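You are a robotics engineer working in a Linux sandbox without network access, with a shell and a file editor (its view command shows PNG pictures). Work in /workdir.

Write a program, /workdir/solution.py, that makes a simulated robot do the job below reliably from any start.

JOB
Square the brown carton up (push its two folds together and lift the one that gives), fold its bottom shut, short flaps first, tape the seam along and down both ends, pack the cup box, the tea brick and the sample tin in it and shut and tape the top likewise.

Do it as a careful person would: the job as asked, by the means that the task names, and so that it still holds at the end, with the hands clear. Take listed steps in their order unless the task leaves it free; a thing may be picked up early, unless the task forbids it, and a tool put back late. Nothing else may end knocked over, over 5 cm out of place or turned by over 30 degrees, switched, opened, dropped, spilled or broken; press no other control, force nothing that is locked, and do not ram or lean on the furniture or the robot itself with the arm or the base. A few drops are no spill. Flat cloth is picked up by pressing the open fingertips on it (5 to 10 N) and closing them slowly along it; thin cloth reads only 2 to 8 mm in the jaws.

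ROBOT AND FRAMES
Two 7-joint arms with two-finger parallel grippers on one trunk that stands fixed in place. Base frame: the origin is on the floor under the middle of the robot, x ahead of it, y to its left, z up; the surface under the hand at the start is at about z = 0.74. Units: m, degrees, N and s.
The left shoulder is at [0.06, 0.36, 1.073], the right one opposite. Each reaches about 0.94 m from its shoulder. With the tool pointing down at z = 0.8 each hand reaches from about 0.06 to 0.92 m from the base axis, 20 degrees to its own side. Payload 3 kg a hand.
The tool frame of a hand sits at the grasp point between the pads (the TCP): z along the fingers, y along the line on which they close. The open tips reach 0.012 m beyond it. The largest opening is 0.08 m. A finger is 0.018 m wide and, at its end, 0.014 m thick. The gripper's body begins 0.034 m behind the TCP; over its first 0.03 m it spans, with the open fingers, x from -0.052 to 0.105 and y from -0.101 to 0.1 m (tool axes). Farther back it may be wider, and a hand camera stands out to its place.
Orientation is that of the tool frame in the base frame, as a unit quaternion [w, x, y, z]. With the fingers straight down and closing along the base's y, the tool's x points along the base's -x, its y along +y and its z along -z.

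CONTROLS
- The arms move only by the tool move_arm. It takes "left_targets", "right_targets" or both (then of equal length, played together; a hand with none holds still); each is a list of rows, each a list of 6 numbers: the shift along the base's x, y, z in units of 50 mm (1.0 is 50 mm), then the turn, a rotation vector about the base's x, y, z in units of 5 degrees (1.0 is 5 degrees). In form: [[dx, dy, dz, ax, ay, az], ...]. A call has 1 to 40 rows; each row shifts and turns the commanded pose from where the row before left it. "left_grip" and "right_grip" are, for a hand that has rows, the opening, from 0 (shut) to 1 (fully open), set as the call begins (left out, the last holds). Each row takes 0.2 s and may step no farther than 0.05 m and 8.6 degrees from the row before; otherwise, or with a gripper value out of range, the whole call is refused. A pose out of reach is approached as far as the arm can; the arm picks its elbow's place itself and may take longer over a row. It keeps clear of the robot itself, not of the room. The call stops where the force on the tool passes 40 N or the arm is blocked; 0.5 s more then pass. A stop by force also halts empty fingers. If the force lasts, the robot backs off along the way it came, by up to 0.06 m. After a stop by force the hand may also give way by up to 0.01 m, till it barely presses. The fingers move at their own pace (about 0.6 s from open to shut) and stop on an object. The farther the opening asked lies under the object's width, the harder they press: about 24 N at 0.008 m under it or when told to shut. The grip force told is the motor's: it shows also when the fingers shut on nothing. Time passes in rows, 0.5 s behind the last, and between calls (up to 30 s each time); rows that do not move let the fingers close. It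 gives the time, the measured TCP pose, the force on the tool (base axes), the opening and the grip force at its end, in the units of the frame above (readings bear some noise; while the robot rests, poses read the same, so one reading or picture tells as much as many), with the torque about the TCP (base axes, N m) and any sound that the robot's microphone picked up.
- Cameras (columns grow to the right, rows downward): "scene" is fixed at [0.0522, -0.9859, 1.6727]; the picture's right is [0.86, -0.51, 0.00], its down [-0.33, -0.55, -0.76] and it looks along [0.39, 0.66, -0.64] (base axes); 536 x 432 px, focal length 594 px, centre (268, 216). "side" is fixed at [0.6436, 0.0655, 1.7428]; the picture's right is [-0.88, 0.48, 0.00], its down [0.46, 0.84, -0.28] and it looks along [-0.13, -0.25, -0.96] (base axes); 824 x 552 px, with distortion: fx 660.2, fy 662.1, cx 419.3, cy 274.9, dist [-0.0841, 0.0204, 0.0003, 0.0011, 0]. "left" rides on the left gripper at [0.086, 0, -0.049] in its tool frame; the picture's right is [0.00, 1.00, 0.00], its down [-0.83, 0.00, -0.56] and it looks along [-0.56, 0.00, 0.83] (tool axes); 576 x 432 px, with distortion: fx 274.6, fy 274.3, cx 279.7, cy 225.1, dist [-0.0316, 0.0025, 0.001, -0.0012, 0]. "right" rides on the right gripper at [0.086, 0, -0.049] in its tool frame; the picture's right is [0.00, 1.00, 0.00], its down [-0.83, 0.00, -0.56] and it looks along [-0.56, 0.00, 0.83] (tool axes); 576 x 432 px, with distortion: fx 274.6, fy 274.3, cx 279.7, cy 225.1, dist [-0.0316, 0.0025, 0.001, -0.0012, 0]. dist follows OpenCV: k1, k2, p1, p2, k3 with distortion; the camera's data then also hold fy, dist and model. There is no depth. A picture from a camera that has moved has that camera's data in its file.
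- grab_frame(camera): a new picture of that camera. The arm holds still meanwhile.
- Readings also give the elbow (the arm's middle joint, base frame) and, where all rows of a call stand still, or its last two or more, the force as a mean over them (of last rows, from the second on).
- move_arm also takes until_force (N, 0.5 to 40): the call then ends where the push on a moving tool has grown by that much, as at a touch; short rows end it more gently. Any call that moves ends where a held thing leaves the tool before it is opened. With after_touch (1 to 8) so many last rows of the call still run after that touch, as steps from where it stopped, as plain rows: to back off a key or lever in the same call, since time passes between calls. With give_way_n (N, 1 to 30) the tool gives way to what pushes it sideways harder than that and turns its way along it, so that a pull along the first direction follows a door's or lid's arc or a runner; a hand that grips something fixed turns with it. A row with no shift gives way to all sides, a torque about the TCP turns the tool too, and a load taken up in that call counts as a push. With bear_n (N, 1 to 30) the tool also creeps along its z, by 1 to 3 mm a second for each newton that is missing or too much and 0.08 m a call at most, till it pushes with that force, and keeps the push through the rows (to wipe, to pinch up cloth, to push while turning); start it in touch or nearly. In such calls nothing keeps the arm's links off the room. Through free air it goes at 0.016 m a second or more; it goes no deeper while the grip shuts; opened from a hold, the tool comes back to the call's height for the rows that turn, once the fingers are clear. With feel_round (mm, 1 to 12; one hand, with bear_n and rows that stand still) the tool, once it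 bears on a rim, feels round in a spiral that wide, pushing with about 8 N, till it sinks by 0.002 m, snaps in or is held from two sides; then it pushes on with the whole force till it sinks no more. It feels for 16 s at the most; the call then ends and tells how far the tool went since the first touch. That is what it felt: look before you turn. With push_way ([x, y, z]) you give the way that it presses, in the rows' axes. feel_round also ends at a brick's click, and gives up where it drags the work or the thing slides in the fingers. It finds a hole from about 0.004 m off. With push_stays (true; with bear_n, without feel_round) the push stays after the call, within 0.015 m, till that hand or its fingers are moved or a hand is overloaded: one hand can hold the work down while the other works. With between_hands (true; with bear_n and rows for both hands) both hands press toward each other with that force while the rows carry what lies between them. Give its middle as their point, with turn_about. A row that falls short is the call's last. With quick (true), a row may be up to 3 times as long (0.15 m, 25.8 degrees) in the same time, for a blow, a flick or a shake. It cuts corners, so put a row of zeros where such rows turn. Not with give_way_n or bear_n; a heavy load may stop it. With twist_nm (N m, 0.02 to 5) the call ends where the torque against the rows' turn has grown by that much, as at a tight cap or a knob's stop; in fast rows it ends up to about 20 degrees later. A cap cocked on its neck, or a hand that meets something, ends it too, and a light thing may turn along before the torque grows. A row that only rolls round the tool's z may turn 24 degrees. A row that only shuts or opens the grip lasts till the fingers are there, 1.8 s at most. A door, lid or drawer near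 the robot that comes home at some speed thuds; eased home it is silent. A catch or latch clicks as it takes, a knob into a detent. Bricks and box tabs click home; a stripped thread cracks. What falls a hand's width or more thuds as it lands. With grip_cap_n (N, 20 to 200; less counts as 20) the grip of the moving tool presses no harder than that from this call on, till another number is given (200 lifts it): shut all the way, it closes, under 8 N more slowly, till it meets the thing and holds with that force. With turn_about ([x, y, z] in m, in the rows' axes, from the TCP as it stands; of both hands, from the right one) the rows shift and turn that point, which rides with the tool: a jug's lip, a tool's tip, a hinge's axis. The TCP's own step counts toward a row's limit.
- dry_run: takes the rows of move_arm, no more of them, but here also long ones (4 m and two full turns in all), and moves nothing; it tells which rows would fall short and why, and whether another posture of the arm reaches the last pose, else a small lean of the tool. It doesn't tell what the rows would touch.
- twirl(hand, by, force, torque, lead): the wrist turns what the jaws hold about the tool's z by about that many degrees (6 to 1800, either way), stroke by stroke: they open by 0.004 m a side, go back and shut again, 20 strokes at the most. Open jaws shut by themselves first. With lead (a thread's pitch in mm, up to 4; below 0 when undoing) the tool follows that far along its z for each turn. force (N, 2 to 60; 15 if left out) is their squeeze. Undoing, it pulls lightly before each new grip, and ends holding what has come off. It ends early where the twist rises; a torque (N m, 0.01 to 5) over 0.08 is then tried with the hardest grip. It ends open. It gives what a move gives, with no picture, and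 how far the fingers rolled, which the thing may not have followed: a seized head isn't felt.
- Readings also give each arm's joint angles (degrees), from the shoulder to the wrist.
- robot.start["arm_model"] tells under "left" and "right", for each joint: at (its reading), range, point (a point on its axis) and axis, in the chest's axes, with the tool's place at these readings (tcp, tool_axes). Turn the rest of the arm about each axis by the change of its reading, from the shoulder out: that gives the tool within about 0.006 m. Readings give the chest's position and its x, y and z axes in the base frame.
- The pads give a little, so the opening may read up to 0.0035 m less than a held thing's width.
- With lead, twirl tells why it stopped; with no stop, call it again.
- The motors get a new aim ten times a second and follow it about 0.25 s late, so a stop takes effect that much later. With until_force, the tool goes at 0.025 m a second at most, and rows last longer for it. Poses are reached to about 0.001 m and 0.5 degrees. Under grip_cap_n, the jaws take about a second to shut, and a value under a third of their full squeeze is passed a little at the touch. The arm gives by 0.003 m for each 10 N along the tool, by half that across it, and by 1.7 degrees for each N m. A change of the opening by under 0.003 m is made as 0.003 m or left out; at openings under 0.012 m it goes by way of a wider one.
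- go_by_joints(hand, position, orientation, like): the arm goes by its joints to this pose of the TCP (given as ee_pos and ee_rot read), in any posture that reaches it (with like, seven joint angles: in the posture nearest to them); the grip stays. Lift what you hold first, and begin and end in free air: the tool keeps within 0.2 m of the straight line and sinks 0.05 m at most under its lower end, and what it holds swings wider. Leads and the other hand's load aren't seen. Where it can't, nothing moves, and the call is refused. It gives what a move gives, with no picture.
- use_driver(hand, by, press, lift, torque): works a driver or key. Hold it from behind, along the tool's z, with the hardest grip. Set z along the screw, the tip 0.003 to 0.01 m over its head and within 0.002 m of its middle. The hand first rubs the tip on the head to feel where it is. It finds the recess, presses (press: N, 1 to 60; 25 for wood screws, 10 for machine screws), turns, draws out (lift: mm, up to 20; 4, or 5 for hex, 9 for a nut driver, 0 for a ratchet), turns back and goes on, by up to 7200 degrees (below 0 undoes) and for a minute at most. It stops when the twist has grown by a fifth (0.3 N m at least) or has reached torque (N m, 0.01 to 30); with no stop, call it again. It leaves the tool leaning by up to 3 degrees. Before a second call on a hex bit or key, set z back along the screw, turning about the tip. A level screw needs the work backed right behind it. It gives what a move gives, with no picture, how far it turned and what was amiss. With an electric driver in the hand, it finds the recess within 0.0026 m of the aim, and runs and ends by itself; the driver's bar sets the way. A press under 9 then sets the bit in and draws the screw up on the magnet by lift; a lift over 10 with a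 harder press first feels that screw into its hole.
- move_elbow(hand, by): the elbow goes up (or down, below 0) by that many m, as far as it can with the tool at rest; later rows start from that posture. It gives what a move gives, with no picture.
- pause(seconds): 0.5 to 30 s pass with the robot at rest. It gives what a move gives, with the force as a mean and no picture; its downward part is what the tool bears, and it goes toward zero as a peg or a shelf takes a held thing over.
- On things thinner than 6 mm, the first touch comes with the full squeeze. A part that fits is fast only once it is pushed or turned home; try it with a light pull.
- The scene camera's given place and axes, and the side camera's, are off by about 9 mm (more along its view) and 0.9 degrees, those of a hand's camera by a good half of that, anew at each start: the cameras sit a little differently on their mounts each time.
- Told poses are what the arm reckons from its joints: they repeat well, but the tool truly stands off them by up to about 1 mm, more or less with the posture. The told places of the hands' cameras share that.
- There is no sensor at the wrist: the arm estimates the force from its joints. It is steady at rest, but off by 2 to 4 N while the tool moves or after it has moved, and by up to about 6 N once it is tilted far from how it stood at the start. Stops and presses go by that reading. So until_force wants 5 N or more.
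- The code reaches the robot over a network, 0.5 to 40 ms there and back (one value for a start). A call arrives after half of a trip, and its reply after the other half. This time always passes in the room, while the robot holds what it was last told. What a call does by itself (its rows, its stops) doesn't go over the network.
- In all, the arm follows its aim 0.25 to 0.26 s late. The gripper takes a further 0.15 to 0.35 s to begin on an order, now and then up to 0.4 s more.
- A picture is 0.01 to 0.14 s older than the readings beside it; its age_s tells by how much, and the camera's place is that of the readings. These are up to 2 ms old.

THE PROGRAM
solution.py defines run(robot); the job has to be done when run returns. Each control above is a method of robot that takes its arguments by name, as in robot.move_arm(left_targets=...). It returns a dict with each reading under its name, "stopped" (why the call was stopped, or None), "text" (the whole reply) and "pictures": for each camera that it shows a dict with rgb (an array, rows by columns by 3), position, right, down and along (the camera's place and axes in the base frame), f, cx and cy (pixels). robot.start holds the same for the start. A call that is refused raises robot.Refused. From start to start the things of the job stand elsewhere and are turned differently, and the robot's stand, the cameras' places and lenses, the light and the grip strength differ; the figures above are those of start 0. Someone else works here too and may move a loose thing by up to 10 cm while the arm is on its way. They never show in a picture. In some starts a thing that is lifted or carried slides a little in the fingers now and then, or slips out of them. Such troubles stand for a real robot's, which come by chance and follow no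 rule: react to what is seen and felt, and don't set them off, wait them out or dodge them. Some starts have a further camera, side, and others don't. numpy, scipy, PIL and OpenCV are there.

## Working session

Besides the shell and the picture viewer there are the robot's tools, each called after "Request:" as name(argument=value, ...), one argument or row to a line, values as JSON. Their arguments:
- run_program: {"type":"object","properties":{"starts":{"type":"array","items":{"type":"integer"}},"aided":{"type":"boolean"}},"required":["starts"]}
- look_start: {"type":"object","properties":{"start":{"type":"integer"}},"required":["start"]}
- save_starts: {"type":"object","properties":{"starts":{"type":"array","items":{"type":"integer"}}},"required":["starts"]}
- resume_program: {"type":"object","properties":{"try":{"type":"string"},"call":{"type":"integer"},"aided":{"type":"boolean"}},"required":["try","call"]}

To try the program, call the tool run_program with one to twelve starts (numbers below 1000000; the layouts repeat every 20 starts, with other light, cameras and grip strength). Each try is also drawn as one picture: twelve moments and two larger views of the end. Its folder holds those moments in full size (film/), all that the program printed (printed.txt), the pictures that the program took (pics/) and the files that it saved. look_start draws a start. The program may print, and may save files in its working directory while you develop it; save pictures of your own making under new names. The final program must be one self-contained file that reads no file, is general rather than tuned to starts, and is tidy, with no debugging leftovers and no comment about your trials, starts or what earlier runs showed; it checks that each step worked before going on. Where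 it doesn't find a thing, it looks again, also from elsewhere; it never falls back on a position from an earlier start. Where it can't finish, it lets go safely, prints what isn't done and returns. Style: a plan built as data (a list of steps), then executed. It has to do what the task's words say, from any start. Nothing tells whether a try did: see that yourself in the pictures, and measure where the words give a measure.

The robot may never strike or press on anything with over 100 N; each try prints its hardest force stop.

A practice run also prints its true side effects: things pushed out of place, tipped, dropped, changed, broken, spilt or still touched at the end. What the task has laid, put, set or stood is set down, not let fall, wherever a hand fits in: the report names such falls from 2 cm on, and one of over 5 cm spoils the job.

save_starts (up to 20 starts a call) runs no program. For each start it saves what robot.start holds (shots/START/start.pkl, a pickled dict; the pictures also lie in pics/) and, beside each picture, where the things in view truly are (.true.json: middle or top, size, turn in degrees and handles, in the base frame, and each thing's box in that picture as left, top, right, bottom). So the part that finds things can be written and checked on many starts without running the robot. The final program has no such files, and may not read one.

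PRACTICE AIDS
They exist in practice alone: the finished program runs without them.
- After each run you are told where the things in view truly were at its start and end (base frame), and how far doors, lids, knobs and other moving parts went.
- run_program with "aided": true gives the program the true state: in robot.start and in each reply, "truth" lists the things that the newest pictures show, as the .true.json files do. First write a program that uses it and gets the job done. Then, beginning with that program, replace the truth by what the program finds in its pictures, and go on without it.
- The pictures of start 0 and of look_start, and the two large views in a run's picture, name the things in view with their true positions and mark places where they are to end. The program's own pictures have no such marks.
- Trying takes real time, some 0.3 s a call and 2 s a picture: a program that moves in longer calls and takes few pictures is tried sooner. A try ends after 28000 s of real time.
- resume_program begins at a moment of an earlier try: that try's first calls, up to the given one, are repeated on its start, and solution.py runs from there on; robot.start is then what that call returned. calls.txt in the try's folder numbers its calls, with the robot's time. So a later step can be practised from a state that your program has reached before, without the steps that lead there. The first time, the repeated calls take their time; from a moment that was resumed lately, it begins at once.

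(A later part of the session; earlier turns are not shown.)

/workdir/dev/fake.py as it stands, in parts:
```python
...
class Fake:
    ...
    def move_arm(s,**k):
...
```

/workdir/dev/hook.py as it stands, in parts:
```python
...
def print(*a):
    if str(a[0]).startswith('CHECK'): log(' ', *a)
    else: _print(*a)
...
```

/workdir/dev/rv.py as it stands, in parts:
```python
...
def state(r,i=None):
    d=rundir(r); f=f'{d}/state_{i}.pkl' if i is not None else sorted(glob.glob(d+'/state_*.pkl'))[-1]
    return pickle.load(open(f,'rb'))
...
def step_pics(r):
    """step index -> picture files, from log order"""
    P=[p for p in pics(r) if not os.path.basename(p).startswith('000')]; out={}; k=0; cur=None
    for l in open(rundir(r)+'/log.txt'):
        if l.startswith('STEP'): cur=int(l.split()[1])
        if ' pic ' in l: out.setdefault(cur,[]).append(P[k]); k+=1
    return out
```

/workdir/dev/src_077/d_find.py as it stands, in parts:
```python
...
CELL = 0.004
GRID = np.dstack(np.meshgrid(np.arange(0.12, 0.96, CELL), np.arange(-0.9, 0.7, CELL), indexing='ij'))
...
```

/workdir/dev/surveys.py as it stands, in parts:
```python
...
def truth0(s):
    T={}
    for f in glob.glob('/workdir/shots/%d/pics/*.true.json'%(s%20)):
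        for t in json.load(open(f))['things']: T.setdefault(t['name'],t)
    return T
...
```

```bash
cd /workdir && sed -n 380,740p src/f_steps.py
```

```text
    arms.both(pose, [(-0.004, 90, -0.001)], step=0.004)
    arms.both(pose, [(0.02, 90)], step=0.01)
    arms.both(pose, [(0.05, 90, 0.16)])
    expect_carton(job, goal, yaw)


def flap_poses(job, out, reach, hinge):
    """Poses for hands at two opposite flaps, the left one's toward `out`, from (inward, up, lean) at the hinge."""
    def pose(side, inward, up, lean):
        return job.carton.place + out * side * (reach - inward) + Z * (hinge + up), leaning(out * side, lean)
    return pose


def fold_short_bottom(job):
    """Folds the short flaps from both sides, far past level, so that they come to rest level."""
    arms = job.arms
    pose = flap_poses(job, -heading(job.carton.yaw), LENGTH / 2, HIGH - 0.004)
    arms.both(pose, [(-0.04, 0.13, 55), (-0.03, 0.055, 55)], grip=0.032)
    arms.both(pose, [(-0.01, 0.055, 55), (0.005, 0.052, 55), (0.018, 0.042, 55), (0.022, 0.03, 55),
                     (0.02, 0.018, 50)], step=0.008)
    arms.both(pose, [(0.016, 0.006, 42), (0.009, -0.004, 29)], step=0.004)
    arms.wait(12)
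    arms.both(pose, [(0.01, 0.04, 40), (-0.03, 0.15, 30)])


def swing_round(job):
    """Takes the box by its near long flap and slides it round, so that its seam points away from the robot."""
    arms, start, goal = job.arms, job.carton, job.layout.work

    def pose(share, lift):
        yaw = start.yaw * (1 - share)
        flap = start.place + (goal - start.place) * share + heading(yaw - 90) * WIDTH / 2
        return flap + Z * (HIGH + 0.053 + lift), leaning(heading(yaw), 0)

    arms.move({'right': [pose(0, 0.08), pose(0, 0)]}, grip=0.032)
    arms.grasp('right', 'carton', CARD)
    arms.move({'right': [pose(share, 0.002) for share in np.linspace(0, 1, 13)] + [pose(1, 0)]})
    arms.let_go(0.028)
    arms.go('right', *pose(1, 0.08))
    expect_carton(job, goal, 0)


def fold_long(job, hinge, start):
    """Folds both long flaps down from the angle `start` at which they stand, and holds them a while."""
    arms = job.arms
    pose = flap_poses(job, heading(job.carton.yaw + 90), WIDTH / 2, hinge)

    def behind(angle):
        radius = 0.045 - 0.003 * max(angle, 0) / 90
        return (radius * sin(angle) - 0.017 * cos(angle), radius * cos(angle) + 0.017 * sin(angle),
                np.interp(angle, (-45, 15), (62, 45)))

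    if start < 0:
        arms.both(pose, [(-0.12, 0.16, 55), (-0.095, 0.014, 62)], grip=0.032)
    else:
        arms.both(pose, [(-0.05, 0.12, 45), (-0.03, 0.05, 45)], grip=0.032)
    arms.both(pose, [behind(angle) for angle in range(start, 31, 15)], step=0.008)
    arms.both(pose, [behind(angle) for angle in (45, 60, 75, 85, 90)], step=0.008)
    arms.wait(12)
    arms.both(pose, [(0.02, 0.07, 45)], step=0.01)
    arms.both(pose, [(-0.05, 0.16, 35)])


def twist(job, spot, yaw, height):
    """Clamps the box by its long walls and sets it at one of the layout's spots, turned to `yaw`."""
    arms, start, goal = job.arms, job.carton, getattr(job.layout, spot)

    def pose(side, gap, share=0.0, lift=0.0):
        out = heading(start.yaw + (yaw - start.yaw) * share + 90 * side)
        middle = start.place + (goal - start.place) * share + Z * (height - 0.03 + lift)
        return middle + out * (OUTER[1] / 2 + 0.013 + gap), leaning(out, 22)

    arms.both(pose, [(0.05, 0, 0.17), (0.025, 0, 0.06), (0.02, 0)], grip=0.056)
    arms.both(pose, [(-0.004, 0)], step=0.005)
    arms.both(pose, [(-0.004, share, 0.004) for share in np.linspace(0, 1, 8)] + [(-0.004, 1)], step=0.02)
    arms.both(pose, [(0.02, 1)], step=0.01)
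    arms.both(pose, [(0.04, 1, 0.17)])
    expect_carton(job, goal, yaw)


def splay(job):
    """Bends the long top flaps outward, to make room for the hand."""
    arms = job.arms
    pose = flap_poses(job, heading(job.carton.yaw + 90), WIDTH / 2, LOW)
    arms.both(pose, [(-0.03, 0.18, 25), (0.026, 0.11, 25)], grip=0.032)
    arms.both(pose, [(0.026, 0.053, 25)], step=0.02)
    arms.both(pose, [(-0.02, 0.053, 25), (-0.04, 0.042, 25), (-0.05, 0.025, 25), (-0.05, 0.008, 25)], step=0.005)
    arms.wait(6)
    arms.both(pose, [(-0.05, 0.09, 25), (-0.08, 0.18, 25)])


def fold_short_top(job):
    """Folds the short flaps with one hand at the far end and one at the near end, far past level."""
    arms = job.arms
    out = heading(job.carton.yaw) * (1 if job.carton.y > 0 else -1)
    pose = flap_poses(job, out, LENGTH / 2, LOW - 0.004)

    def aside(side, up):
        place, rot = pose(side, -0.04, up, 12)
        return place + Y * side * 0.17, rot

    arms.both(aside, [(0.25,)], grip=0.032)
    arms.both(pose, [(-0.03, 0.17, 12), (-0.028, 0.056, 12)])
    arms.both(pose, [(0, 0.056, 12), (0.018, 0.052, 12), (0.03, 0.038, 12), (0.034, 0.016, 12)], step=0.008)
    arms.both(pose, [(0.03, 0, 12), (0.026, -0.011, 12), (0.024, -0.014, 12)], step=0.004)
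    arms.wait(12)
    arms.both(pose, [(0.025, 0.04, 12), (-0.02, 0.17, 12)])
    arms.both(aside, [(0.25,)])


# -------------------------------------------------------------------------------------- taping

TAPING_YAW = 27                     # the seam points past the right shoulder, so that the arm can follow it
GUN_GRIP = vec(-0.187, 0.034, 0)
HAND_ON_GUN = turn(Y, 15) @ leaning(-X, 0)


def hand_for_gun(roller, rot):
    return roller + rot @ GUN_GRIP, rot @ HAND_ON_GUN


def tipped_gun(thing, share, lift=0.0):
    """The hand's pose as it turns the gun up about its nose, which stays on the table and bears half of it.

    Lifted flat, the gun would swivel between the pads."""
    rot = turn(Z, thing.yaw) @ turn(Y, 25 * share ** 0.7) @ turn(X, 65 * share)
    lowest = ((np.vstack(gun().parts(whole=True)) - Z * (TABLE + GUN_MIDDLE)) @ rot.T)[:, 2].min()
    return hand_for_gun(thing.place + Z * (lift - lowest), rot)


def by_handle_end(thing, twirl, angle=0, lift=0.0, lean=0):
    """The hand's pose at the end of the gun's handle, when that is raised about the nose by `angle`."""
    end = turn(Z, thing.yaw) @ turn(Y, angle) @ vec(-0.281, 0.034 * cos(thing.roll), 0)
    height = (GUN_MIDDLE + 0.004) * cos(angle) + 0.013 * sin(angle) + lift
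    return thing.place + end + Z * height, leaning(-heading(thing.yaw), lean - 15 * (twirl % 360 == 0)) @ turn(Z, twirl)


def awkwardness(job, pose):
    """How badly the right hand fits into this pose, for want of room, of turn in its wrist or of bend in its elbow."""
    cramped = max(0.335 - np.linalg.norm(pose[0] - 0.21 * pose[1][:, 2] - shoulder('right')), 0)
    twisted = max(abs(wrist_roll('right', *pose) + 45) - 150, 0)
    return 1000 * (job.table.clash(*pose, job.others('tape gun')) + cramped) + twisted


def crowding(job, cells):
    """How many of these cells the gun cannot lie on."""
    return (cells & (job.table.taken | ground_plans(job.others('tape gun')) | (GRID[..., 0] < job.table.edge))).sum()


def reach_down(job, place, rot, opening):
    """Lowers the right hand to that pose, feeling its way among the things around."""
    job.arms.go('right', at_height(place, 1.02), rot, grip=opening)
    job.arms.relax('right')
    job.arms.feel_to('right', place, rot, 'the hand has no room at the tape gun')


def drag_gun(job, thing, way):
    """Drags the gun by the fingertips on its reel. Dragged sideways, it tips over from its edge."""
    arms, reel = job.arms, thing.parts()[0]
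    top = at_height(reel.mean(axis=0), reel[:, 2].max() + 0.012)
    rot = min((leaning(heading(thing.yaw + angle), 0) for angle in (90, -90, 60, -60, 120, -120, 180, 0, 30, -30, 150, -150)),
              key=lambda rot: awkwardness(job, (top, rot)) + awkwardness(job, (top + way, rot)))
    reach_down(job, top + Z * 0.014, rot, 0.02)
    arms.shift('right', -Z * 0.024, step=0.002, until_force=8)
    touch = arms.aim['right'][0]
    arms.move({'right': [(touch - Z * 0.004, rot), (touch + way - Z * (0.007 if thing.roll % 180 else 0.004), rot)]}, step=0.008)


def tip_gun_over(job, thing):
    """Tips the gun from its edge to a side that has room, by choice right side up; or else draws it into the open."""
    def landing(side):
        return crowding(job, cover(rectangles([((-0.2, 0), (0.03 * side, 0.15 * side))], thing.place, thing.yaw)))

    side = min((1, -1), key=lambda side: landing(side) - 60 * (side * thing.roll > 0))
    if landing(side) < 200:
        drag_gun(job, thing, heading(thing.yaw + 90 * side) * 0.08)
    else:
        along = heading(thing.yaw)
        drag_gun(job, thing, along * np.copysign(0.12, (job.gun_rest.place - thing.place) @ along))


def carry_gun_home(job, thing, twirl, goal):
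    """Stands the gun on its nose by the end of its handle, carries it hanging and lays it down right side up."""
    arms = job.arms
    lying, laid = partial(by_handle_end, thing, twirl), partial(by_handle_end, goal, twirl + thing.roll)
    reach_down(job, *lying(), 0.048)
    arms.grip('right', 0.017)
    arms.move({'right': [lying(angle) for angle in range(0, 81, 8)] + [lying(90, 0.03)]}, step=0.025)
    arms.go('right', *laid(90, 0.03), step=0.025)
    arms.move({'right': [laid(78, 0.02, 20)] + [laid(angle, 0, angle / 4) for angle in range(75, 0, -6)]}, step=0.02)
    arms.grip('right', 0.048)


def lay_gun_right(job, thing):
    """Brings the lying gun a step nearer to its place: into the open, or from there home."""
    rest = job.gun_rest
    ways = [(twirl, rest.moved(rest.place + X * ahead, rest.yaw - askew))
            for twirl in (0, 180) for ahead in (0, 0.03, 0.06) for askew in (0, 15)]
    laying = [awkwardness(job, by_handle_end(goal, twirl + thing.roll)) + crowding(job, ground_plans([goal])) / 3
              for twirl, goal in ways]

    def costs(there):
        return [cost + awkwardness(job, by_handle_end(there, twirl)) for cost, (twirl, _) in zip(laying, ways)]

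    def trouble(there):
        room = crowding(job, ground_plans([there]) & near(there.place, 0.2) | near(there.place, 0.09))
        return min(costs(there)) + room / 10 + 60 * np.linalg.norm(there.place - thing.place)

    best = min((thing.moved(thing.place + shift, thing.yaw) for shift in block(*[np.linspace(-0.15, 0.15, 7)] * 2, (0,))),
               key=trouble)
    if trouble(best) < trouble(thing) - 3:
        drag_gun(job, thing, best.place - thing.place)
    else:
        carry_gun_home(job, thing, *ways[np.argmin(costs(thing))])


def recover_gun(job):
    """Looks for the gun and, wherever and however it lies, gets it right side up at its place."""
    rest = job.gun_rest
    for _ in range(6):
        see_carton(job, job.carton)
        search(job, 'tape gun', [fallen_gun(roll) for roll in (0, 180, 90, -90)])
        job.arms.relax('right')
        thing = job.things['tape gun']
        if (thing.roll == 0 and np.linalg.norm(thing.place - rest.place) < 0.12 and abs(wrap(thing.yaw - rest.yaw)) < 30
                and awkwardness(job, tipped_gun(thing, 0)) < awkwardness(job, tipped_gun(rest, 0)) + 5):
            job.things['tape gun'] = rest.moved(thing.place, thing.yaw)
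            return
        thing.quality = 0
        job.arms.shift('left', Y * 0.15)
        (tip_gun_over if thing.roll % 180 else lay_gun_right)(job, thing)
        job.arms.shift('right', Z * 0.25)
    raise Failed('the tape gun could not be laid right')


def take_gun(job):
    arms = job.arms
    thing = see_thing(job, 'tape gun', 'right', recover_gun, lambda thing: tipped_gun(thing, 0, 0.06))
    arms.go('right', *tipped_gun(thing, 0, 0.06), grip=0.048)
    arms.feel_to('right', *tipped_gun(thing, 0), 'the tape gun is not where it was seen')
    arms.grasp('right', 'tape gun', 0.022)
    arms.move({'right': [tipped_gun(thing, share, 0.001) for share in np.linspace(0, 1, 16) ** 1.4]})
    arms.go('right', *tipped_gun(thing, 1.35, 0.05), step=0.02)


def handle_width(view):
    """How wide the held gun's handle seems to the hand's camera. It narrows as it slides out of the fingers."""
    face = np.dstack(np.meshgrid(np.linspace(-0.26, -0.215, 15), np.arange(0.019, 0.049, 0.0002), 0.0145))
    red, _ = view.sample(view.colour('red'), view.from_hand((face - GUN_GRIP) @ HAND_ON_GUN))
    return np.percentile((red > 0.5).sum(axis=0), 30) * 0.0002


def put_gun_back(job):
    arms, rest = job.arms, job.gun_rest
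    arms.move({'right': [tipped_gun(rest, 1.35, 0.12), tipped_gun(rest, 1, 0.04)]}, step=0.03)
    arms.move({'right': [tipped_gun(rest, share, 0.03) for share in np.linspace(1, 0, 12) ** 1.4]})
    arms.go('right', *tipped_gun(rest, 0, -0.004), step=0.003, until_force=8)
    arms.let_go(0.026)
    arms.shift('right', Z * 0.2)
    job.things['tape gun'] = replace(rest)


def tape(job, height):
    """Rolls tape up the far end, along the seam and down the near end, while the left hand holds the flaps down."""
    if job.things['tape gun'].quality == 0:
        recover_gun(job)
    if np.linalg.norm(job.carton.place - job.layout.taping) > 0.02 or abs(wrap(job.carton.yaw - TAPING_YAW)) > 6:
        twist(job, 'taping', TAPING_YAW, height)
        see_carton(job, job.carton)
    take_gun(job)
    arms, yaw = job.arms, job.carton.yaw
    u, w = heading(yaw), heading(yaw + 90)

    def point(along, up, across=0.0):
        return job.carton.place + u * along + w * across + Z * (height + 0.002 + up)

    def gun_at(along, up, pitch, across=0.0):
        return hand_for_gun(point(along, up, across), turn(Z, yaw) @ turn(Y, pitch) @ turn(X, 90))

    def roller():
        place, rot = arms.pose('right')
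        offset = place - rot @ HAND_ON_GUN.T @ GUN_GRIP - point(0, 0)
        return offset @ u, offset[2]

    def steer(*waypoints, step=0.006):
        arms.move({'right': [gun_at(*waypoint) for waypoint in waypoints]}, step=step)

    def press(force, way, rise=0.0, rows=14):
        """Presses with that force, over and above what the arm reads in free air, and then rolls up or down."""
        place, rot = arms.aim['right']
        arms.move({'right': [(place, rot)] * rows + [(place + Z * rise, rot)]}, step=0.005,
                  bear_n=float(np.clip(force - idle @ way, 1, 30)), push_way=way.tolist())

    steer((0.1, 0.12, 40, -0.22), step=0.04)
    arms.move({'left': [(point(-0.065, up), leaning(u, 0)) for up in (0.16, 0.075)]}, grip=0.076)
    arms.go('left', point(-0.065, 0.035), step=0.01)
    arms.go('left', point(-0.065, 0.0065), step=0.006, grip=0.048)
    steer((0.14, 0.08, 90), (0.135, 0.04, 90), step=0.03)
    if not 0.0182 < handle_width(job.look('right')) < 0.023:
        raise Failed('the tape gun has shifted in the fingers')
    steer((0.129, -0.05, 80), step=0.03)
    idle = arms.force('right')
    steer((0.12, -0.06, 80), (0.114, -0.06, 80))
    press(8, -u, 0.075)
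    along, _ = roller()
    steer((along, 0.036, 84), (0.09, 0.036, 90))
    press(11, -Z, rows=20)
    slid = roller()[1] - 0.0112

    def on_top(along, pitch):
        give = 0.0017 + 0.004 * cos(pitch) ** 2
        return along - slid * cos(pitch), 0.011 + slid * sin(pitch) - give, pitch

    steer(on_top(0.1, 90), on_top(0.083, 90))
    arms.move({'left': [(point(*stop), leaning(u, 0)) for stop in ((-0.065, 0.06), (-0.03, 0.15, 0.2), (0.07, 0.17, 0.2))]})
    steer(*(on_top(*stop) for stop in ((0.068, 77), (0.053, 65), (0.035, 53), (0.015, 42), (-0.025, 35),
                                       (-0.065, 28), (-0.098, 22))))
    arms.go('left', point(0.07, 0.06), grip=0.068)
    free = arms.force('left')
    arms.go('left', point(0.07, 0.003), step=0.01)
    if (arms.force('left') - free) @ Z < 6:
        raise Failed('the box is not under the left hand')
    steer(on_top(-0.112, 20), (-0.12 - slid, 0.002, 20), (-0.12 - slid, -0.004, 20))
    press(7, u, slid * sin(20) - 0.056)
    along, up = roller()
    steer((along - 0.004, up - 0.01, 25), (along - 0.006, up - 0.02, 35), (along - 0.012, up - 0.02, 42),
          (-0.15, -0.078, 42))
    steer((-0.15, 0.05, 45), step=0.04)
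    steer((-0.1, 0.12, 40, -0.25), step=0.04)
    arms.go('left', point(0.07, 0.17))
    put_gun_back(job)


def tape_contrast(view, top, yaw, runs):
    """How much yellower the box is on its middle line than beside it, so far from its top's middle and on down its end."""
    run, across = np.meshgrid(runs, (-0.012, -0.006, 0.006, 0.012, -0.05, -0.04, 0.04, 0.05))
    points = np.dstack([np.minimum(run, OUTER[0] / 2), across, -np.maximum(run - OUTER[0] / 2, 0)])
    yellow, _ = view.sample(view.tint @ np.float32((1, -1)), points @ turn(Z, yaw).T + top)
    return yellow[:4].mean(axis=0) - np.median(yellow[4:], axis=0)


def is_taped(job, height):
    """Looks at the box from beyond its two ends: tape has to lie along the seam and down both of them."""
    see_carton(job, box(*OUTER, height, long=90), job.carton)
    top, end = job.carton.place + Z * (height + 0.002), OUTER[0] / 2

    def pose(side):
        out = heading(job.carton.yaw + 40) * side
        return aim_camera(top + out * 0.29 + Z * 0.19, top, -out)

    job.arms.both(pose, [()], slack=0.05)
    runs = np.arange(0.003, end + 0.075, 0.006)
    for hand in HANDS:
        contrast = tape_contrast(job.look(hand), top, job.carton.yaw + 90 - 90 * SIDE[hand], runs)
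        if contrast[runs < end - 0.01].min() < 0.2 or contrast[np.abs(runs - end - 0.02) < 0.013].min() < 0.04:
            return False
    job.things['carton'] = box(*OUTER, height + 0.002).moved(job.carton.place, job.carton.yaw)
    return True
```

```bash
cd /workdir && ls; ls tries 2>/dev/null | tail -5; cat lg.sh; cat dev/rv.py; cat dev/surveys.py; cat dev/hook.py
```

```text
__pycache__
dev
dv.py
lg.sh
mk.sh
pics
runs
shots
solution.py
src
start0
tile.py
tmp
#!/bin/bash
# lg.sh RUN [STEP [q]] : overview, or the details of one step
f=$(ls -d /workdir/runs/$1* | tail -1)/log.txt
if [ -z "$2" ]; then grep -E "^STEP|SEE|FAILED|MOVED (cup box|tea brick|sample tin)|^END|Error|CHECK" $f | sed 's/np.float64//g; s/array//g; s/ cpu.*//; s/[][()]//g; s/^STEP \([0-9]*\) .* call/S\1/; s/ tilt 0//' | tr -s ' ' | cut -c1-110 | awk '/^S[0-9]/{printf "\n%s",$0;next}{printf " |%s",$0}END{print ""}'
else awk -v s="$2" '/^STEP/{c=($2==s)} c' $f | sed "s/np.float64//g; s/array//g; s/move //; $([ -z "$3" ] && echo 's/ q\[[^]]*\]//g')" | grep -v " pic " | grep -vE "MOVED (celadon|leaflet|low|small|bamboo|caddy|red)" | tr -s ' ' | cut -c1-170; fi
# helpers to look at pictures of a run
exec(open('/workdir/dev/vis.py').read())
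import glob,json
def rundir(r): return sorted(glob.glob('/workdir/runs/'+r+'*'))[-1]
def state(r,i=None):
    d=rundir(r); f=f'{d}/state_{i}.pkl' if i is not None else sorted(glob.glob(d+'/state_*.pkl'))[-1]
    return pickle.load(open(f,'rb'))
def pics(r): return [f[:-4] for f in sorted(glob.glob(rundir(r)+'/pics/*.png'),key=lambda f:int(os.path.basename(f).split('_')[0])) if f.endswith(('left.png','right.png'))]
def rview(f,opt,opening=0.08):
    p=json.load(open(f+'.json')); p['rgb']=cv2.imread(f+'.png')[:,:,::-1]
    return View(p,opening).develop(*opt[f.split('_')[-1]])
def unfold(v,c,yaw,H,img=None):
    s,w=np.meshgrid(np.arange(-0.2,0.2,0.0007),np.arange(-0.06,0.06,0.0007)); e=0.1037
    P=np.dstack([np.clip(s,-e,e),w,H+0.002-np.maximum(np.abs(s)-e,0)])@turn(Z,yaw).T+vec(c[0],c[1],TABLE)
    im=cv2.remap(v.rgb if img is None else img,v.project(P).astype(np.float32),None,cv2.INTER_LINEAR)
    for k in (-0.05,0,):
        for sg in(1,-1): im[:8,int((sg*(e-k)+0.2)/0.0007)]=255
    return im
def step_pics(r):
    """step index -> picture files, from log order"""
    P=[p for p in pics(r) if not os.path.basename(p).startswith('000')]; out={}; k=0; cur=None
    for l in open(rundir(r)+'/log.txt'):
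        if l.startswith('STEP'): cur=int(l.split()[1])
        if ' pic ' in l: out.setdefault(cur,[]).append(P[k]); k+=1
    return out
# all recorded surveys: start -> (views, truth)
exec(open('/workdir/dev/rv.py').read())
def truth0(s):
    T={}
    for f in glob.glob('/workdir/shots/%d/pics/*.true.json'%(s%20)):
        for t in json.load(open(f))['things']: T.setdefault(t['name'],t)
    return T
def all_surveys():
    seen=set()
    for f in sorted(glob.glob('/workdir/runs/*/state_1.pkl'),reverse=True):
        r=f.split('/')[-2]; s=int(r.split('start')[1])
        if s in seen: continue
        sp=step_pics(r)
        if 0 not in sp: continue
        seen.add(s); opt=state(r,1)['rest']['optics']
        yield s,[rview(p,opt) for p in sp[0][:8]],truth0(s)
    for s in range(20,40):
        if s not in seen:
            yield s,[d['v'] for d in views(s) if d['label']=='survey'],truth0(s)


# ================================================================= DEV HOOK
import pickle, base64, time, traceback
np.set_printoptions(precision=3, suppress=True, linewidth=200)
LOG = open('log.txt', 'w')
def log(*a): LOG.write(' '.join(map(str, a)) + '\n'); LOG.flush()
class Proxy:
    def __init__(s, r, n=0):
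        s._r = r; s.start = r.start; s.Refused = r.Refused; s.n = n; s.truth = {}; s.last = r.start; s.fresh = {}; s.job = None
    def __getattr__(s, k):
        f = getattr(s._r, k)
        def call(**kw):
            o = f(**kw); s.n += 1; s.last = o
            for t in o.get('truth') or []:
                b = s.truth.get(t['name'])
                if b and 'centre' in t and 'now' not in t and t['name'] in GOODS and np.linalg.norm(np.subtract(t['centre'], b['centre'])) > 0.006 and not (s.job and s.job.arms.load):
                    log('  MOVED', t['name'], np.array(b['centre']), np.array(t['centre']), t['yaw'], t['tilt'])
            for t in o.get('truth') or []: s.truth[t['name']] = t; s.fresh[t['name']] = t
            if k == 'grab_frame':
                log(f'   .{s.n} pic {kw["camera"]}')
            else:
                hs = [h for h in HANDS if h + '_targets' in kw or kw.get('hand') == h] or HANDS
                log(f'   .{s.n} {o["clock"]:.0f}s {k[:4]}', *[f"{h[0]}{np.array(o[h+'_ee_pos'])} F{np.round(o[h+'_wrist_force']).astype(int)} g{o[h+'_grip_width']*1000:.0f} q{np.round(o[h+'_joint angles']).astype(int)}" for h in hs], (o.get('stopped') or '')[:70].replace('stopped in ', ''), o.get('heard') or '', changed(o), gun_note(s, o) if 'right' in hs else '')
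            return o
        return call
def gun_note(P, o):
    t = [t for t in o.get('truth') or [] if t['name'] == 'red tape gun']
    if not t or not 0.012 < o['right_grip_width'] < 0.03: return ''
    w, *xyz = o['right_ee_rot']; R = Rotation.from_quat([*xyz, w]).as_matrix() @ HAND_ON_GUN.T
    d = (vec(*t[0]['centre']) - o['right_ee_pos']) @ R + GUN_GRIP - vec(-0.1415, 0.0505, 0)
    return 'GUN%s tilt%d/%d G%.0f' % (np.round(d * 1000).astype(int), t[0]['tilt'], np.degrees(np.arccos(R[2, 2])), o['right_grip_force'])
def angles(o):
    T = {t['name']: t for t in o.get('truth') or []} if 'clock' in o else o
    return ' '.join(''.join(w[0] for w in k.split()[2:]) + '=%d' % t['now'] for k, t in sorted(T.items()) if 'now' in t and 'carton' in k and abs(t['now']) > 1.5 and 'back wall' not in k and 'left wall' not in k)
def true_carton(T, flat):
    g = lambda n: vec(*T['brown carton' + n]['centre'])
    if flat and 'brown carton' in T: return g('') + heading(T['brown carton']['yaw']) * 0.07, T['brown carton']['yaw']
    for a, b in ((' left wall', ' right wall'), ('', ' back wall')):
        if 'brown carton' + a in T and 'brown carton' + b in T and 'centre' in T['brown carton' + a]:
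            d = g(b) - g(a)
            if np.hypot(*d[:2]) > 0.1: return (g(a) + g(b)) / 2, yaw_of(d)
    return None
_see = see_carton
def see_carton(job, *variants):
    P = job.arms.robot; P.fresh = {}; t0 = time.process_time()
    try:
        return _see(job, *variants)
    finally:
        c = job.carton; tc = true_carton(P.fresh, not variants[0].joints)
        log('  SEE carton %.3f %.3f %.1f' % (c.x, c.y, c.yaw), 'q%.2f' % c.quality, np.round(c.joints), 'err', None if tc is None else (np.round((c.place - tc[0])[:2] * 1000, 1), round(wrap(c.yaw - tc[1], 90), 1)), angles(P.fresh), 'cpu %.1f' % (time.process_time() - t0))
_locate = locate
def locate(views, variants, *a):
    f = _locate(views, variants, *a)
    log('    locate', variants[0].colours[0], None if f is None else '%.4f %.4f %.1f q%.2f %s' % (f.x, f.y, f.yaw, f.quality, np.round(f.joints)))
    return f
_thing = see_thing
def see_thing(job, name, *a):
    c = _thing(job, name, *a); t = job.arms.robot.truth.get('red tape gun' if 'gun' in name else name)
    if t:
        p = vec(*t['centre']) - ('gun' in name) * turn(Z, t['yaw']) @ vec(-0.1415, 0.0505, 0)
        log('  SEE', name, 'q%.2f' % c.quality, 'err', np.round((c.place - p)[:2] * 1000, 1), round(wrap(c.yaw - t['yaw'], c.period), 1), 'tilt', t['tilt'])
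    return c
_hw = handle_width
def handle_width(view):
    w = _hw(view); log('  CHECK handle %.1f' % (w * 1000)); return w
_tc = tape_contrast
def tape_contrast(*a):
    c = _tc(*a); log('  CHECK tape top %d tail' % (100 * c[:16].min()), ' '.join('%d' % v for v in c[18:] * 100)); return c
_as = area_shown
def area_shown(job, views, colour, *a):
    c = _as(job, views, colour, *a); log('  CHECK', colour, '%.1f' % (c * 1e4)); return c
def dump(job, index):
    th = lambda t: None if t is None else (t.x, t.y, t.yaw, t.size, t.joints)
    L = job.layout
    S = {k: v for k, v in vars(job).items() if k not in ('arms', 'things', 'layout', 'gun_rest', 'table')}
    pickle.dump(dict(index=index, n=job.arms.robot.n, rest=S, things={k: th(t) for k, t in job.things.items()}, gun=th(job.gun_rest), aim=job.arms.aim,
                     table=job.table and vars(job.table), layout=L and (L.work, L.taping, th(L.flat), L.needed)), open(f'state_{index}.pkl', 'wb'))
def restore(job, S):
    mv = lambda t, v: None if v is None else replace(t.moved(v[:2], v[2]), quality=1)
    S['rest'].pop('held', 0)
    vars(job).update(S['rest']); job.table = Table.__new__(Table); job.table.__init__(~S['table']['taken'] & (GRID[..., 0] >= S['table']['edge'])); job.arms.aim = S['aim']
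    for k, v in S['things'].items():
        job.things[k] = mv(good(k, v[3]) if k in GOODS else gun() if 'gun' in k else flat_carton() if S['index'] < 4 else box(*OUTER, LOW), v)
    if S['index'] >= 4:
        ch = ALL[S['index'] - 1].raw
        shape = ch.keywords['shape'] if getattr(ch, 'func', 0) is carton_is else lying_tube(87) if S['index'] == 4 else box(*OUTER, HIGH + .002) if S['index'] == 10 else box(*OUTER, LOW, long=-56) if S['index'] == 18 else box(*OUTER, LOW, short=0, long=-56)
        job.things['carton'] = mv(shape, S['things']['carton'])
    job.gun_rest = mv(gun(), S['gun'] or S['things']['tape gun']); w, t, f, n = S['layout']; job.layout = Layout(w, t, mv(flat_carton(), f), n)
def wrap_step(index, step):
    action = step.action; step.raw = step.check
    def act(job, **kw):
        if job.arms.robot.at != index: dump(job, index)
        job.arms.robot.at = index
        log(f'STEP {index} {step.text} call {job.arms.robot.n} t={job.arms.reply["clock"]:.0f}')
        try: action(job, **kw)
        except Failed as e:
            log('  FAILED', e); raise
        except Exception:
            log('  FAILED Error', traceback.format_exc()); raise
        if index == 0: log('  layout', job.layout.work, job.layout.taping, 'edge', job.table.edge, {k: (round(t.x, 3), round(t.y, 3), round(t.yaw)) for k, t in job.things.items()})
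    step.action = act
    check = step.check
    def chk(job):
        try: r = check(job)
        except Failed as e:
            log('  FAILED check', e); raise
        if not r: log('  FAILED check')
        return r
    if check: step.check = chk
_print = print
def print(*a):
    if str(a[0]).startswith('CHECK'): log(' ', *a)
    else: _print(*a)
_run, _Job, ALL = run, Job, list(PLAN)
def run(robot):
    global Job
    S = pickle.loads(zlib.decompress(base64.b64decode(STATE))) if STATE else None
    P = Proxy(robot, S['n'] if S else 0); P.at = -1
    for i, s in enumerate(PLAN): wrap_step(i, s)
    del PLAN[STOP:]
    jobs = []
    def Job(arms):
        job = _Job(arms); jobs.append(job); P.job = job
        if S: restore(job, S)
        return job
    if S: del PLAN[:S['index']]
    try: _run(P)
    except Exception: log(traceback.format_exc()); print(traceback.format_exc()[-600:])
    if P.at == STOP - 1: dump(jobs[0], STOP)
    log('END call', P.n, P.last.get('clock'), angles(P.truth))
import zlib
_was = {}
def changed(o):
    out = []
    for w in angles(o).split():
        k, v = w.split('=')
        if abs(int(v) - _was.get(k, 0)) > 1: out.append(w); _was[k] = int(v)
    return ' '.join(out)
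```

```bash
cd /workdir && ls runs | tail -14; ./lg.sh 077_start83 16 | head -60; echo; ./lg.sh 077_start83 1 | head -60
```

```text
075_start68
076_start68
077_start72
077_start73
077_start74
077_start75
077_start76
077_start77
077_start78
077_start79
077_start80
077_start81
077_start82
077_start83
STEP 16 pack the sample tin call 300 t=553
 .301 557s l[0.721 0.147 1.001] F[0 2 0] g79 
 .302 559s l[0.721 0.147 0.831] F[-1 3 -1] g79 
 locate green 0.7208 0.1494 13.2 q0.87 []
 SEE sample tin q0.87 err [0.8 0.4] -36.8 tilt 0
 .304 560s l[0.722 0.148 0.831] F[-1 2 -1] g73 
 .305 562s l[0.722 0.149 0.816] F[-1 1 0] g73 row 5 (left hand): the force on the tool changed by as much 
 FAILED the sample tin is not where it was seen
 .306 563s l[0.722 0.148 0.816] F[-1 1 0] g79 
 .307 566s l[0.722 0.149 1. ] F[ 0 1 -1] g79 
 .308 567s r[ 0.53 -0.173 1.173] F[-1 0 0] g80 
 .309 568s r[ 0.53 -0.173 1.199] F[-1 1 0] g80 
 .310 570s l[0.529 0.214 1.174] F[-1 1 0] g79 r[ 0.531 -0.173 1.174] F[-2 -1 1] g80 
 locate card 0.5037 0.0202 -0.8 q0.89 [ -1. -57. -56. -1. -2.]
 SEE carton 0.504 0.020 -0.8 q0.89 [ -1. -57. -56. -1. -2.] err (([ 0.7, -0.3]), (0.0)) btf=-56 ftf=-56 rw=87 cpu 1.3
 CHECK green 0.0
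 FAILED check
STEP 16 pack the sample tin call 312 t=570
 .313 573s l[0.72 0.149 1. ] F[ 0 0 -3] g79 
 .314 575s l[0.72 0.15 0.829] F[ 0 2 -3] g79 
 locate green 0.7207 0.1486 20.6 q0.90 []
 SEE sample tin q0.90 err [ 0.7 -0.4] -29.4 tilt 0
 .316 576s l[0.72 0.149 0.829] F[ 1 2 -3] g73 
 .317 578s l[0.721 0.149 0.814] F[-1 2 -3] g73 row 5 (left hand): the force on the tool changed by as much 
 FAILED the sample tin is not where it was seen
 .318 580s l[0.721 0.149 0.814] F[-1 2 -3] g79 
 .319 582s l[0.721 0.149 1. ] F[ 0 1 -3] g79 
 .320 583s r[ 0.531 -0.173 1.173] F[-1 0 1] g80 
 .321 584s r[ 0.531 -0.173 1.2 ] F[-1 0 1] g80 
 .322 586s l[0.529 0.214 1.173] F[ 1 2 -1] g79 r[ 0.531 -0.173 1.174] F[-2 -1 1] g80 
 locate card 0.5038 0.0203 -0.8 q0.89 [ -2. -57. -56. -1. -2.]
 SEE carton 0.504 0.020 -0.8 q0.89 [ -2. -57. -56. -1. -2.] err (([ 0.8, -0.2]), (0.0)) btf=-56 ftf=-56 rw=87 cpu 1.3
 CHECK green 0.0
 FAILED check
STEP 16 pack the sample tin call 324 t=586
 .325 589s l[0.719 0.149 1. ] F[-1 1 -1] g79 
 .326 591s l[0.72 0.149 0.829] F[1 2 0] g79 
 locate green 0.7207 0.1489 18.6 q0.90 []
 SEE sample tin q0.90 err [ 0.7 -0.1] -31.4 tilt 0
 .328 592s l[0.72 0.149 0.829] F[1 2 0] g73 
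 .329 595s l[0.719 0.15 0.794] F[-1 1 -3] g73 row 9 (left hand): the force on the tool changed by as much 
 FAILED the sample tin is not where it was seen
 .330 596s l[0.72 0.15 0.794] F[ 0 0 -3] g79 
 .331 599s l[0.72 0.15 1. ] F[ 0 2 -3] g79 
 .332 600s r[ 0.531 -0.173 1.174] F[0 0 1] g80 
 .333 602s r[ 0.531 -0.172 1.201] F[-1 0 0] g80 
 .334 604s l[0.53 0.213 1.173] F[0 0 0] g79 r[ 0.531 -0.172 1.174] F[0 1 0] g80 
 locate card 0.5039 0.0205 -0.7 q0.89 [ -1. -57. -56. -1. -1.]
 SEE carton 0.504 0.020 -0.7 q0.89 [ -1. -57. -56. -1. -1.] err (([ 0.9, -0. ]), (0.2)) btf=-56 ftf=-56 rw=87 cpu 1.4
 CHECK green 0.0
 FAILED check
STEP 16 pack the sample tin call 336 t=604
 .337 607s l[0.722 0.148 1. ] F[-2 3 -4] g79 
 .338 609s l[0.721 0.149 0.829] F[ 0 1 -2] g79 
 locate green 0.7206 0.1495 28.0 q0.92 []
 SEE sample tin q0.92 err [0.6 0.5] -22.0 tilt 0
 .340 610s l[0.721 0.149 0.829] F[ 0 1 -1] g73 
 .341 613s l[0.722 0.149 0.793] F[ 1 0 -1] g73 row 9 (left hand): the force on the tool changed by as much 
 FAILED the sample tin is not where it was seen
 .342 614s l[0.721 0.149 0.794] F[ 0 -1 -1] g79 

STEP 1 make room for the carton call 12 t=10
 .13 16s l[0.383 0.186 1.001] F[ 0 0 -1] g80 
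 .14 18s l[0.384 0.186 0.83 ] F[1 1 0] g80 
 locate blue 0.3841 0.1845 69.3 q0.95 []
 SEE cup box q0.95 err [ 0.1 -1.5] 0.3 tilt 0
 .16 20s l[0.385 0.184 0.829] F[0 2 0] g72 
 .17 23s l[0.385 0.184 0.769] F[-2 -1 0] g72 
 .18 24s l[0.385 0.184 0.769] F[-2 -1 0] g53 
 .19 25s paus l[0.385 0.184 0.769] F[-2 0 0] g53 r[ 0.59 -0.312 1.151] F[-1 1 0] g80 
 .20 26s l[0.384 0.184 0.828] F[-2 2 0] g53 
 .21 29s l[0.384 0.272 0.829] F[ 2 0 -2] g0 row 9 (left hand): the held thing left the tool; the comman 
 FAILED the cup box slipped out of the fingers
 .22 30s l[0.384 0.272 0.829] F[ 1 0 -2] g12 
 .23 32s l[0.383 0.272 1. ] F[ 0 2 -1] g12 
 .24 33s r[ 0.59 -0.312 1.151] F[1 0 1] g80 
 .25 34s r[ 0.59 -0.312 1.201] F[-1 0 1] g80 
 FAILED check
STEP 1 make room for the carton call 25 t=34
 .26 40s l[0.453 0.365 1.135] F[ 0 -1 0] g80 r[ 0.453 -0.365 1.137] F[0 1 1] g80 
 .29 41s l[0.45 0.179 1.093] F[ 0 2 -1] g80 r[ 0.45 -0.178 1.096] F[0 0 0] g80 
 .32 45s l[0.555 0.347 1.098] F[-2 0 -1] g80 r[ 0.555 -0.346 1.1 ] F[0 0 1] g80 
 .35 47s l[0.638 0.26 1.102] F[-1 2 0] g80 r[ 0.637 -0.26 1.104] F[-2 0 2] g80 
 locate blue 0.3806 0.2563 26.0 q0.92 []
 .38 50s l[0.38 0.257 1. ] F[ 2 1 -2] g80 
 .39 52s l[0.38 0.257 0.829] F[0 0 1] g80 
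 locate blue 0.3808 0.2558 25.8 q0.92 []
 SEE cup box q0.92 err [-0.2 -0.2] -0.2 tilt 0
 .41 53s l[0.381 0.257 0.829] F[0 0 1] g72 
 .42 56s l[0.38 0.256 0.768] F[-1 2 0] g72 
 .43 58s l[0.38 0.256 0.768] F[0 2 0] g53 
 .44 60s paus l[0.38 0.256 0.768] F[0 1 0] g53 r[ 0.637 -0.26 1.104] F[-1 1 2] g80 
 .45 61s l[0.38 0.256 0.828] F[ 0 2 -4] g53 
 .46 62s l[0.383 0.292 0.828] F[ 0 -1 -1] g53 
 .47 63s l[0.383 0.293 0.789] F[-1 1 -1] g53 
 .48 66s l[0.384 0.293 0.768] F[-1 0 -3] g53 row 9 (left hand): the force on the tool changed by as much 
 .49 67s l[0.384 0.293 0.768] F[-1 1 -2] g66 
 .50 68s l[0.384 0.291 0.899] F[ 0 1 -2] g66 
 .51 72s l[0.489 0.196 0.9 ] F[0 3 0] g66 
 .52 73s l[0.489 0.195 0.829] F[ 0 0 -2] g80 
 locate cream 0.4893 0.1952 117.0 q0.94 []
 SEE tea brick q0.94 err [0.3 0.2] 0.0 tilt 0
 .54 75s l[0.489 0.196 0.829] F[ 0 0 -3] g70 
 .55 78s l[0.489 0.195 0.758] F[0 0 0] g70 
 .56 80s l[0.489 0.195 0.758] F[0 0 0] g52 
 .57 81s paus l[0.489 0.195 0.758] F[0 0 0] g52 r[ 0.637 -0.26 1.104] F[0 0 2] g80 
 .58 82s l[0.489 0.195 0.819] F[-3 1 -2] g52 
 .59 84s l[0.572 0.312 0.818] F[-1 1 -3] g52 
 .60 85s l[0.572 0.313 0.78 ] F[ 1 2 -2] g52 
 .61 87s l[0.572 0.312 0.759] F[ 1 2 -2] g52 row 9 (left hand): the force on the tool changed by as much 
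 .62 88s l[0.572 0.312 0.759] F[ 1 2 -1] g64 
 .63 90s l[0.571 0.313 0.9 ] F[ 0 1 -2] g64 
 .64 91s l[0.638 0.196 0.899] F[ 0 1 -1] g64 
 .65 92s l[0.638 0.196 0.829] F[ 0 -1 0] g80 
 locate green 0.6385 0.1942 -1.0 q0.93 []
 SEE sample tin q0.93 err [ 0.5 -0.8] -51.0 tilt 0
 .67 94s l[0.638 0.195 0.829] F[ 0 -1 0] g73 
 .68 97s l[0.639 0.194 0.767] F[0 0 1] g73 
 .69 98s l[0.639 0.195 0.767] F[0 1 1] g54 
 .70 99s paus l[0.639 0.195 0.767] F[0 1 0] g54 r[ 0.637 -0.26 1.104] F[-1 0 2] g80 
 .71 101s l[0.638 0.196 0.828] F[0 0 1] g54 
```

```bash
cd /workdir && cat > /tmp/a.py <<'E'
exec(open('/workdir/dev/surveys.py').read())
T=truth0(83)
for k,t in T.items():
    if 'carton' not in k: print(k,{a:b for a,b in t.items() if a not in('box','name')})
S=state('077_start83',16)
tb=S['table']; h=tb['heights']
im=np.dstack([np.clip(h/0.15*255,0,255)]*3).astype(np.uint8)
im[S['layout'][3]]=im[S['layout'][3]]//2+np.array([80,0,0],np.uint8)
def px(p): return (int((p[1]-GRID[0,0,1])/CELL),int((p[0]-GRID[0,0,0])/CELL))
for k,v in S['things'].items(): cv2.circle(im,px(v),3,(0,0,255),-1)
for k,t in T.items():
    if 'leaf' in k: cv2.circle(im,px(t['centre']),2,(0,255,0),-1)
im=cv2.resize(im[::-1,::-1],None,fx=2.5,fy=2.5,interpolation=cv2.INTER_NEAREST)
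sp=step_pics('077_start83')
a=cv2.imread(sp[0][2]+'.png'); b=cv2.imread(sp[16][0]+'.png')
top=np.hstack([a,b]); im=cv2.copyMakeBorder(im,0,0,0,top.shape[1]-im.shape[1],cv2.BORDER_CONSTANT)
cv2.imwrite('/workdir/tmp/a.png',np.vstack([top,im]))
E
python3 /tmp/a.py
```

```text
cup box {'centre': [0.384, 0.186, 0.762], 'size': [0.1, 0.054, 0.044], 'yaw': 69.0, 'tilt': 0, 'foot_top_z': [0.74, 0.784]}
tea brick {'centre': [0.489, 0.195, 0.753], 'size': [0.09, 0.052, 0.026], 'yaw': -63.0, 'tilt': 0, 'foot_top_z': [0.74, 0.766]}
sample tin {'centre': [0.638, 0.195, 0.762], 'size': [0.055, 0.055, 0.044], 'yaw': 50.0, 'tilt': 0, 'foot_top_z': [0.74, 0.784]}
small caddy {'centre': [0.523, 0.415, 0.765], 'size': [0.055, 0.055, 0.05], 'yaw': 90.0, 'tilt': 0, 'foot_top_z': [0.74, 0.79]}
leaflet {'centre': [0.829, -0.107, 0.873], 'size': [0.42, 0.193, 0.265], 'yaw': -102.0, 'tilt': 0, 'foot_top_z': [0.74, 1.005]}
caddy stopper {'centre': [0.523, 0.49, 0.751], 'size': [0.041, 0.041, 0.022], 'yaw': 90.0, 'tilt': 0, 'foot_top_z': [0.74, 0.762]}
celadon strainer {'centre': [0.605, 0.445, 0.752], 'size': [0.059, 0.059, 0.024], 'yaw': 90.0, 'tilt': 0, 'foot_top_z': [0.74, 0.764]}
celadon cup {'centre': [0.445, 0.47, 0.755], 'size': [0.051, 0.051, 0.029], 'yaw': 90.0, 'tilt': 0, 'foot_top_z': [0.74, 0.769]}
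celadon pitcher {'centre': [0.605, 0.54, 0.766], 'size': [0.058, 0.058, 0.052], 'yaw': -90.0, 'tilt': 0, 'foot_top_z': [0.74, 0.792]}
```

View /workdir/tmp/a.png

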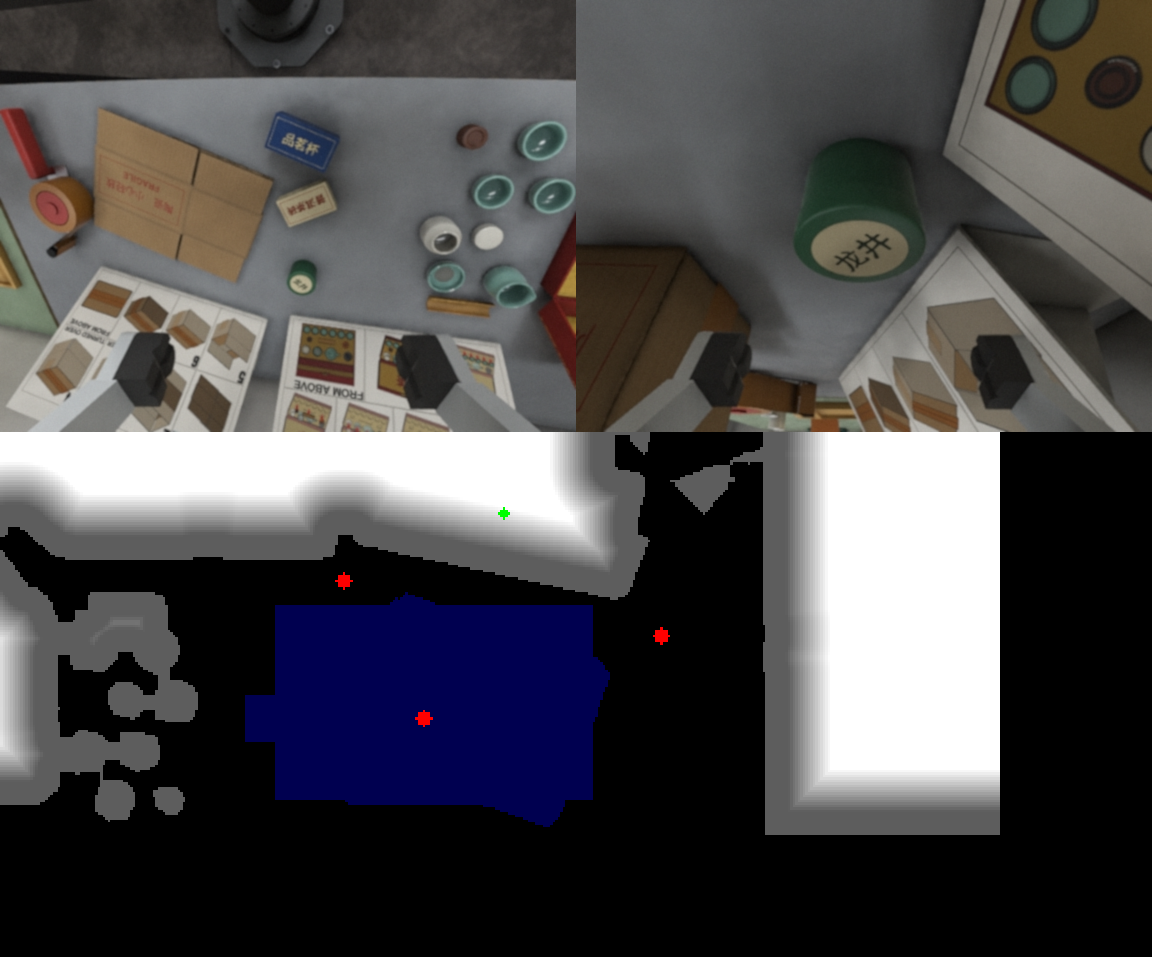

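```bash
cd /workdir && ./lg.sh 077_start83 16 q | grep -E "^ \.(305|317|329|341|35[0-9])" | cut -c1-120; cp solution.py dev/sol_077.py; cat > solution.py <<'E'
def run(robot):
    print(robot.start['left_ee_pos'], robot.start['left_ee_rot'])
    for c in ('scene', 'side', 'left', 'right'):
        try: robot.grab_frame(camera=c)
        except Exception as e: print(c, e)
    for k in range(4):
        r = robot.move_arm(left_targets=[[0,0,-0.06,0,0,0]]*1+[[0]*6]*3)
        print(r['left_ee_pos'], r['left_wrist_force'], r['left_torque'], r['stopped'])
    for c in ('scene', 'left'):
        robot.grab_frame(camera=c)
E
sed -n 300,308p runs/077_start83/calls.txt | cut -c1-200
```

```text
 .305 562s l[0.722 0.149 0.816] F[-1 1 0] g73 q[ 7 44 9 95 13 38 -86] row 5 (left hand): the force on the tool changed b
 .317 578s l[0.721 0.149 0.814] F[-1 2 -3] g73 q[ 7 44 10 95 13 39 -86] row 5 (left hand): the force on the tool changed
 .329 595s l[0.719 0.15 0.794] F[-1 1 -3] g73 q[ 7 46 10 95 12 36 -86] row 9 (left hand): the force on the tool changed 
 .341 613s l[0.722 0.149 0.793] F[ 1 0 -1] g73 q[ 6 46 10 94 12 37 -86] row 9 (left hand): the force on the tool changed
 .350 625s l[0.72 0.15 0.83] F[ 0 4 -2] g79 q[ 6 42 10 96 12 40 -85] 
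 .352 627s l[0.72 0.15 0.83] F[-1 3 -1] g73 q[ 6 42 11 96 12 40 -85] 
 .353 629s l[0.72 0.15 0.785] F[-3 0 2] g73 q[ 6 47 11 95 12 36 -86] 
 .354 631s l[0.72 0.15 0.785] F[-1 1 0] g54 q[ 6 47 11 95 12 36 -86] 
 .355 632s paus l[0.72 0.15 0.785] F[-1 1 0] g54 q[ 6 47 11 95 12 36 -86] r[ 0.531 -0.172 1.175] F[0 1 1] g80 q[ 20 -8 1
 .356 634s l[0.72 0.15 0.844] F[-1 3 -2] g54 q[ 6 40 11 96 11 41 -84] 
 .357 635s l[0.72 0.15 0.965] F[ 1 0 -3] g54 q[ 4 30 12 95 11 53 -81] 
 .358 638s l[0.457 0.022 0.966] F[-1 0 -1] g54 q[ 6 11 32 121 4 62 -144] 
 .359 640s l[0.458 0.022 0.879] F[-1 1 -2] g54 q[ 10 20 28 124 0 51 -142] 
300 553.1 s grab_frame
301 557.1 s move_arm
302 558.6 s move_arm
303 558.6 s grab_frame
304 560.3 s move_arm
305 561.9 s move_arm
306 563.4 s move_arm
307 565.6 s move_arm
308 566.7 s move_arm
```

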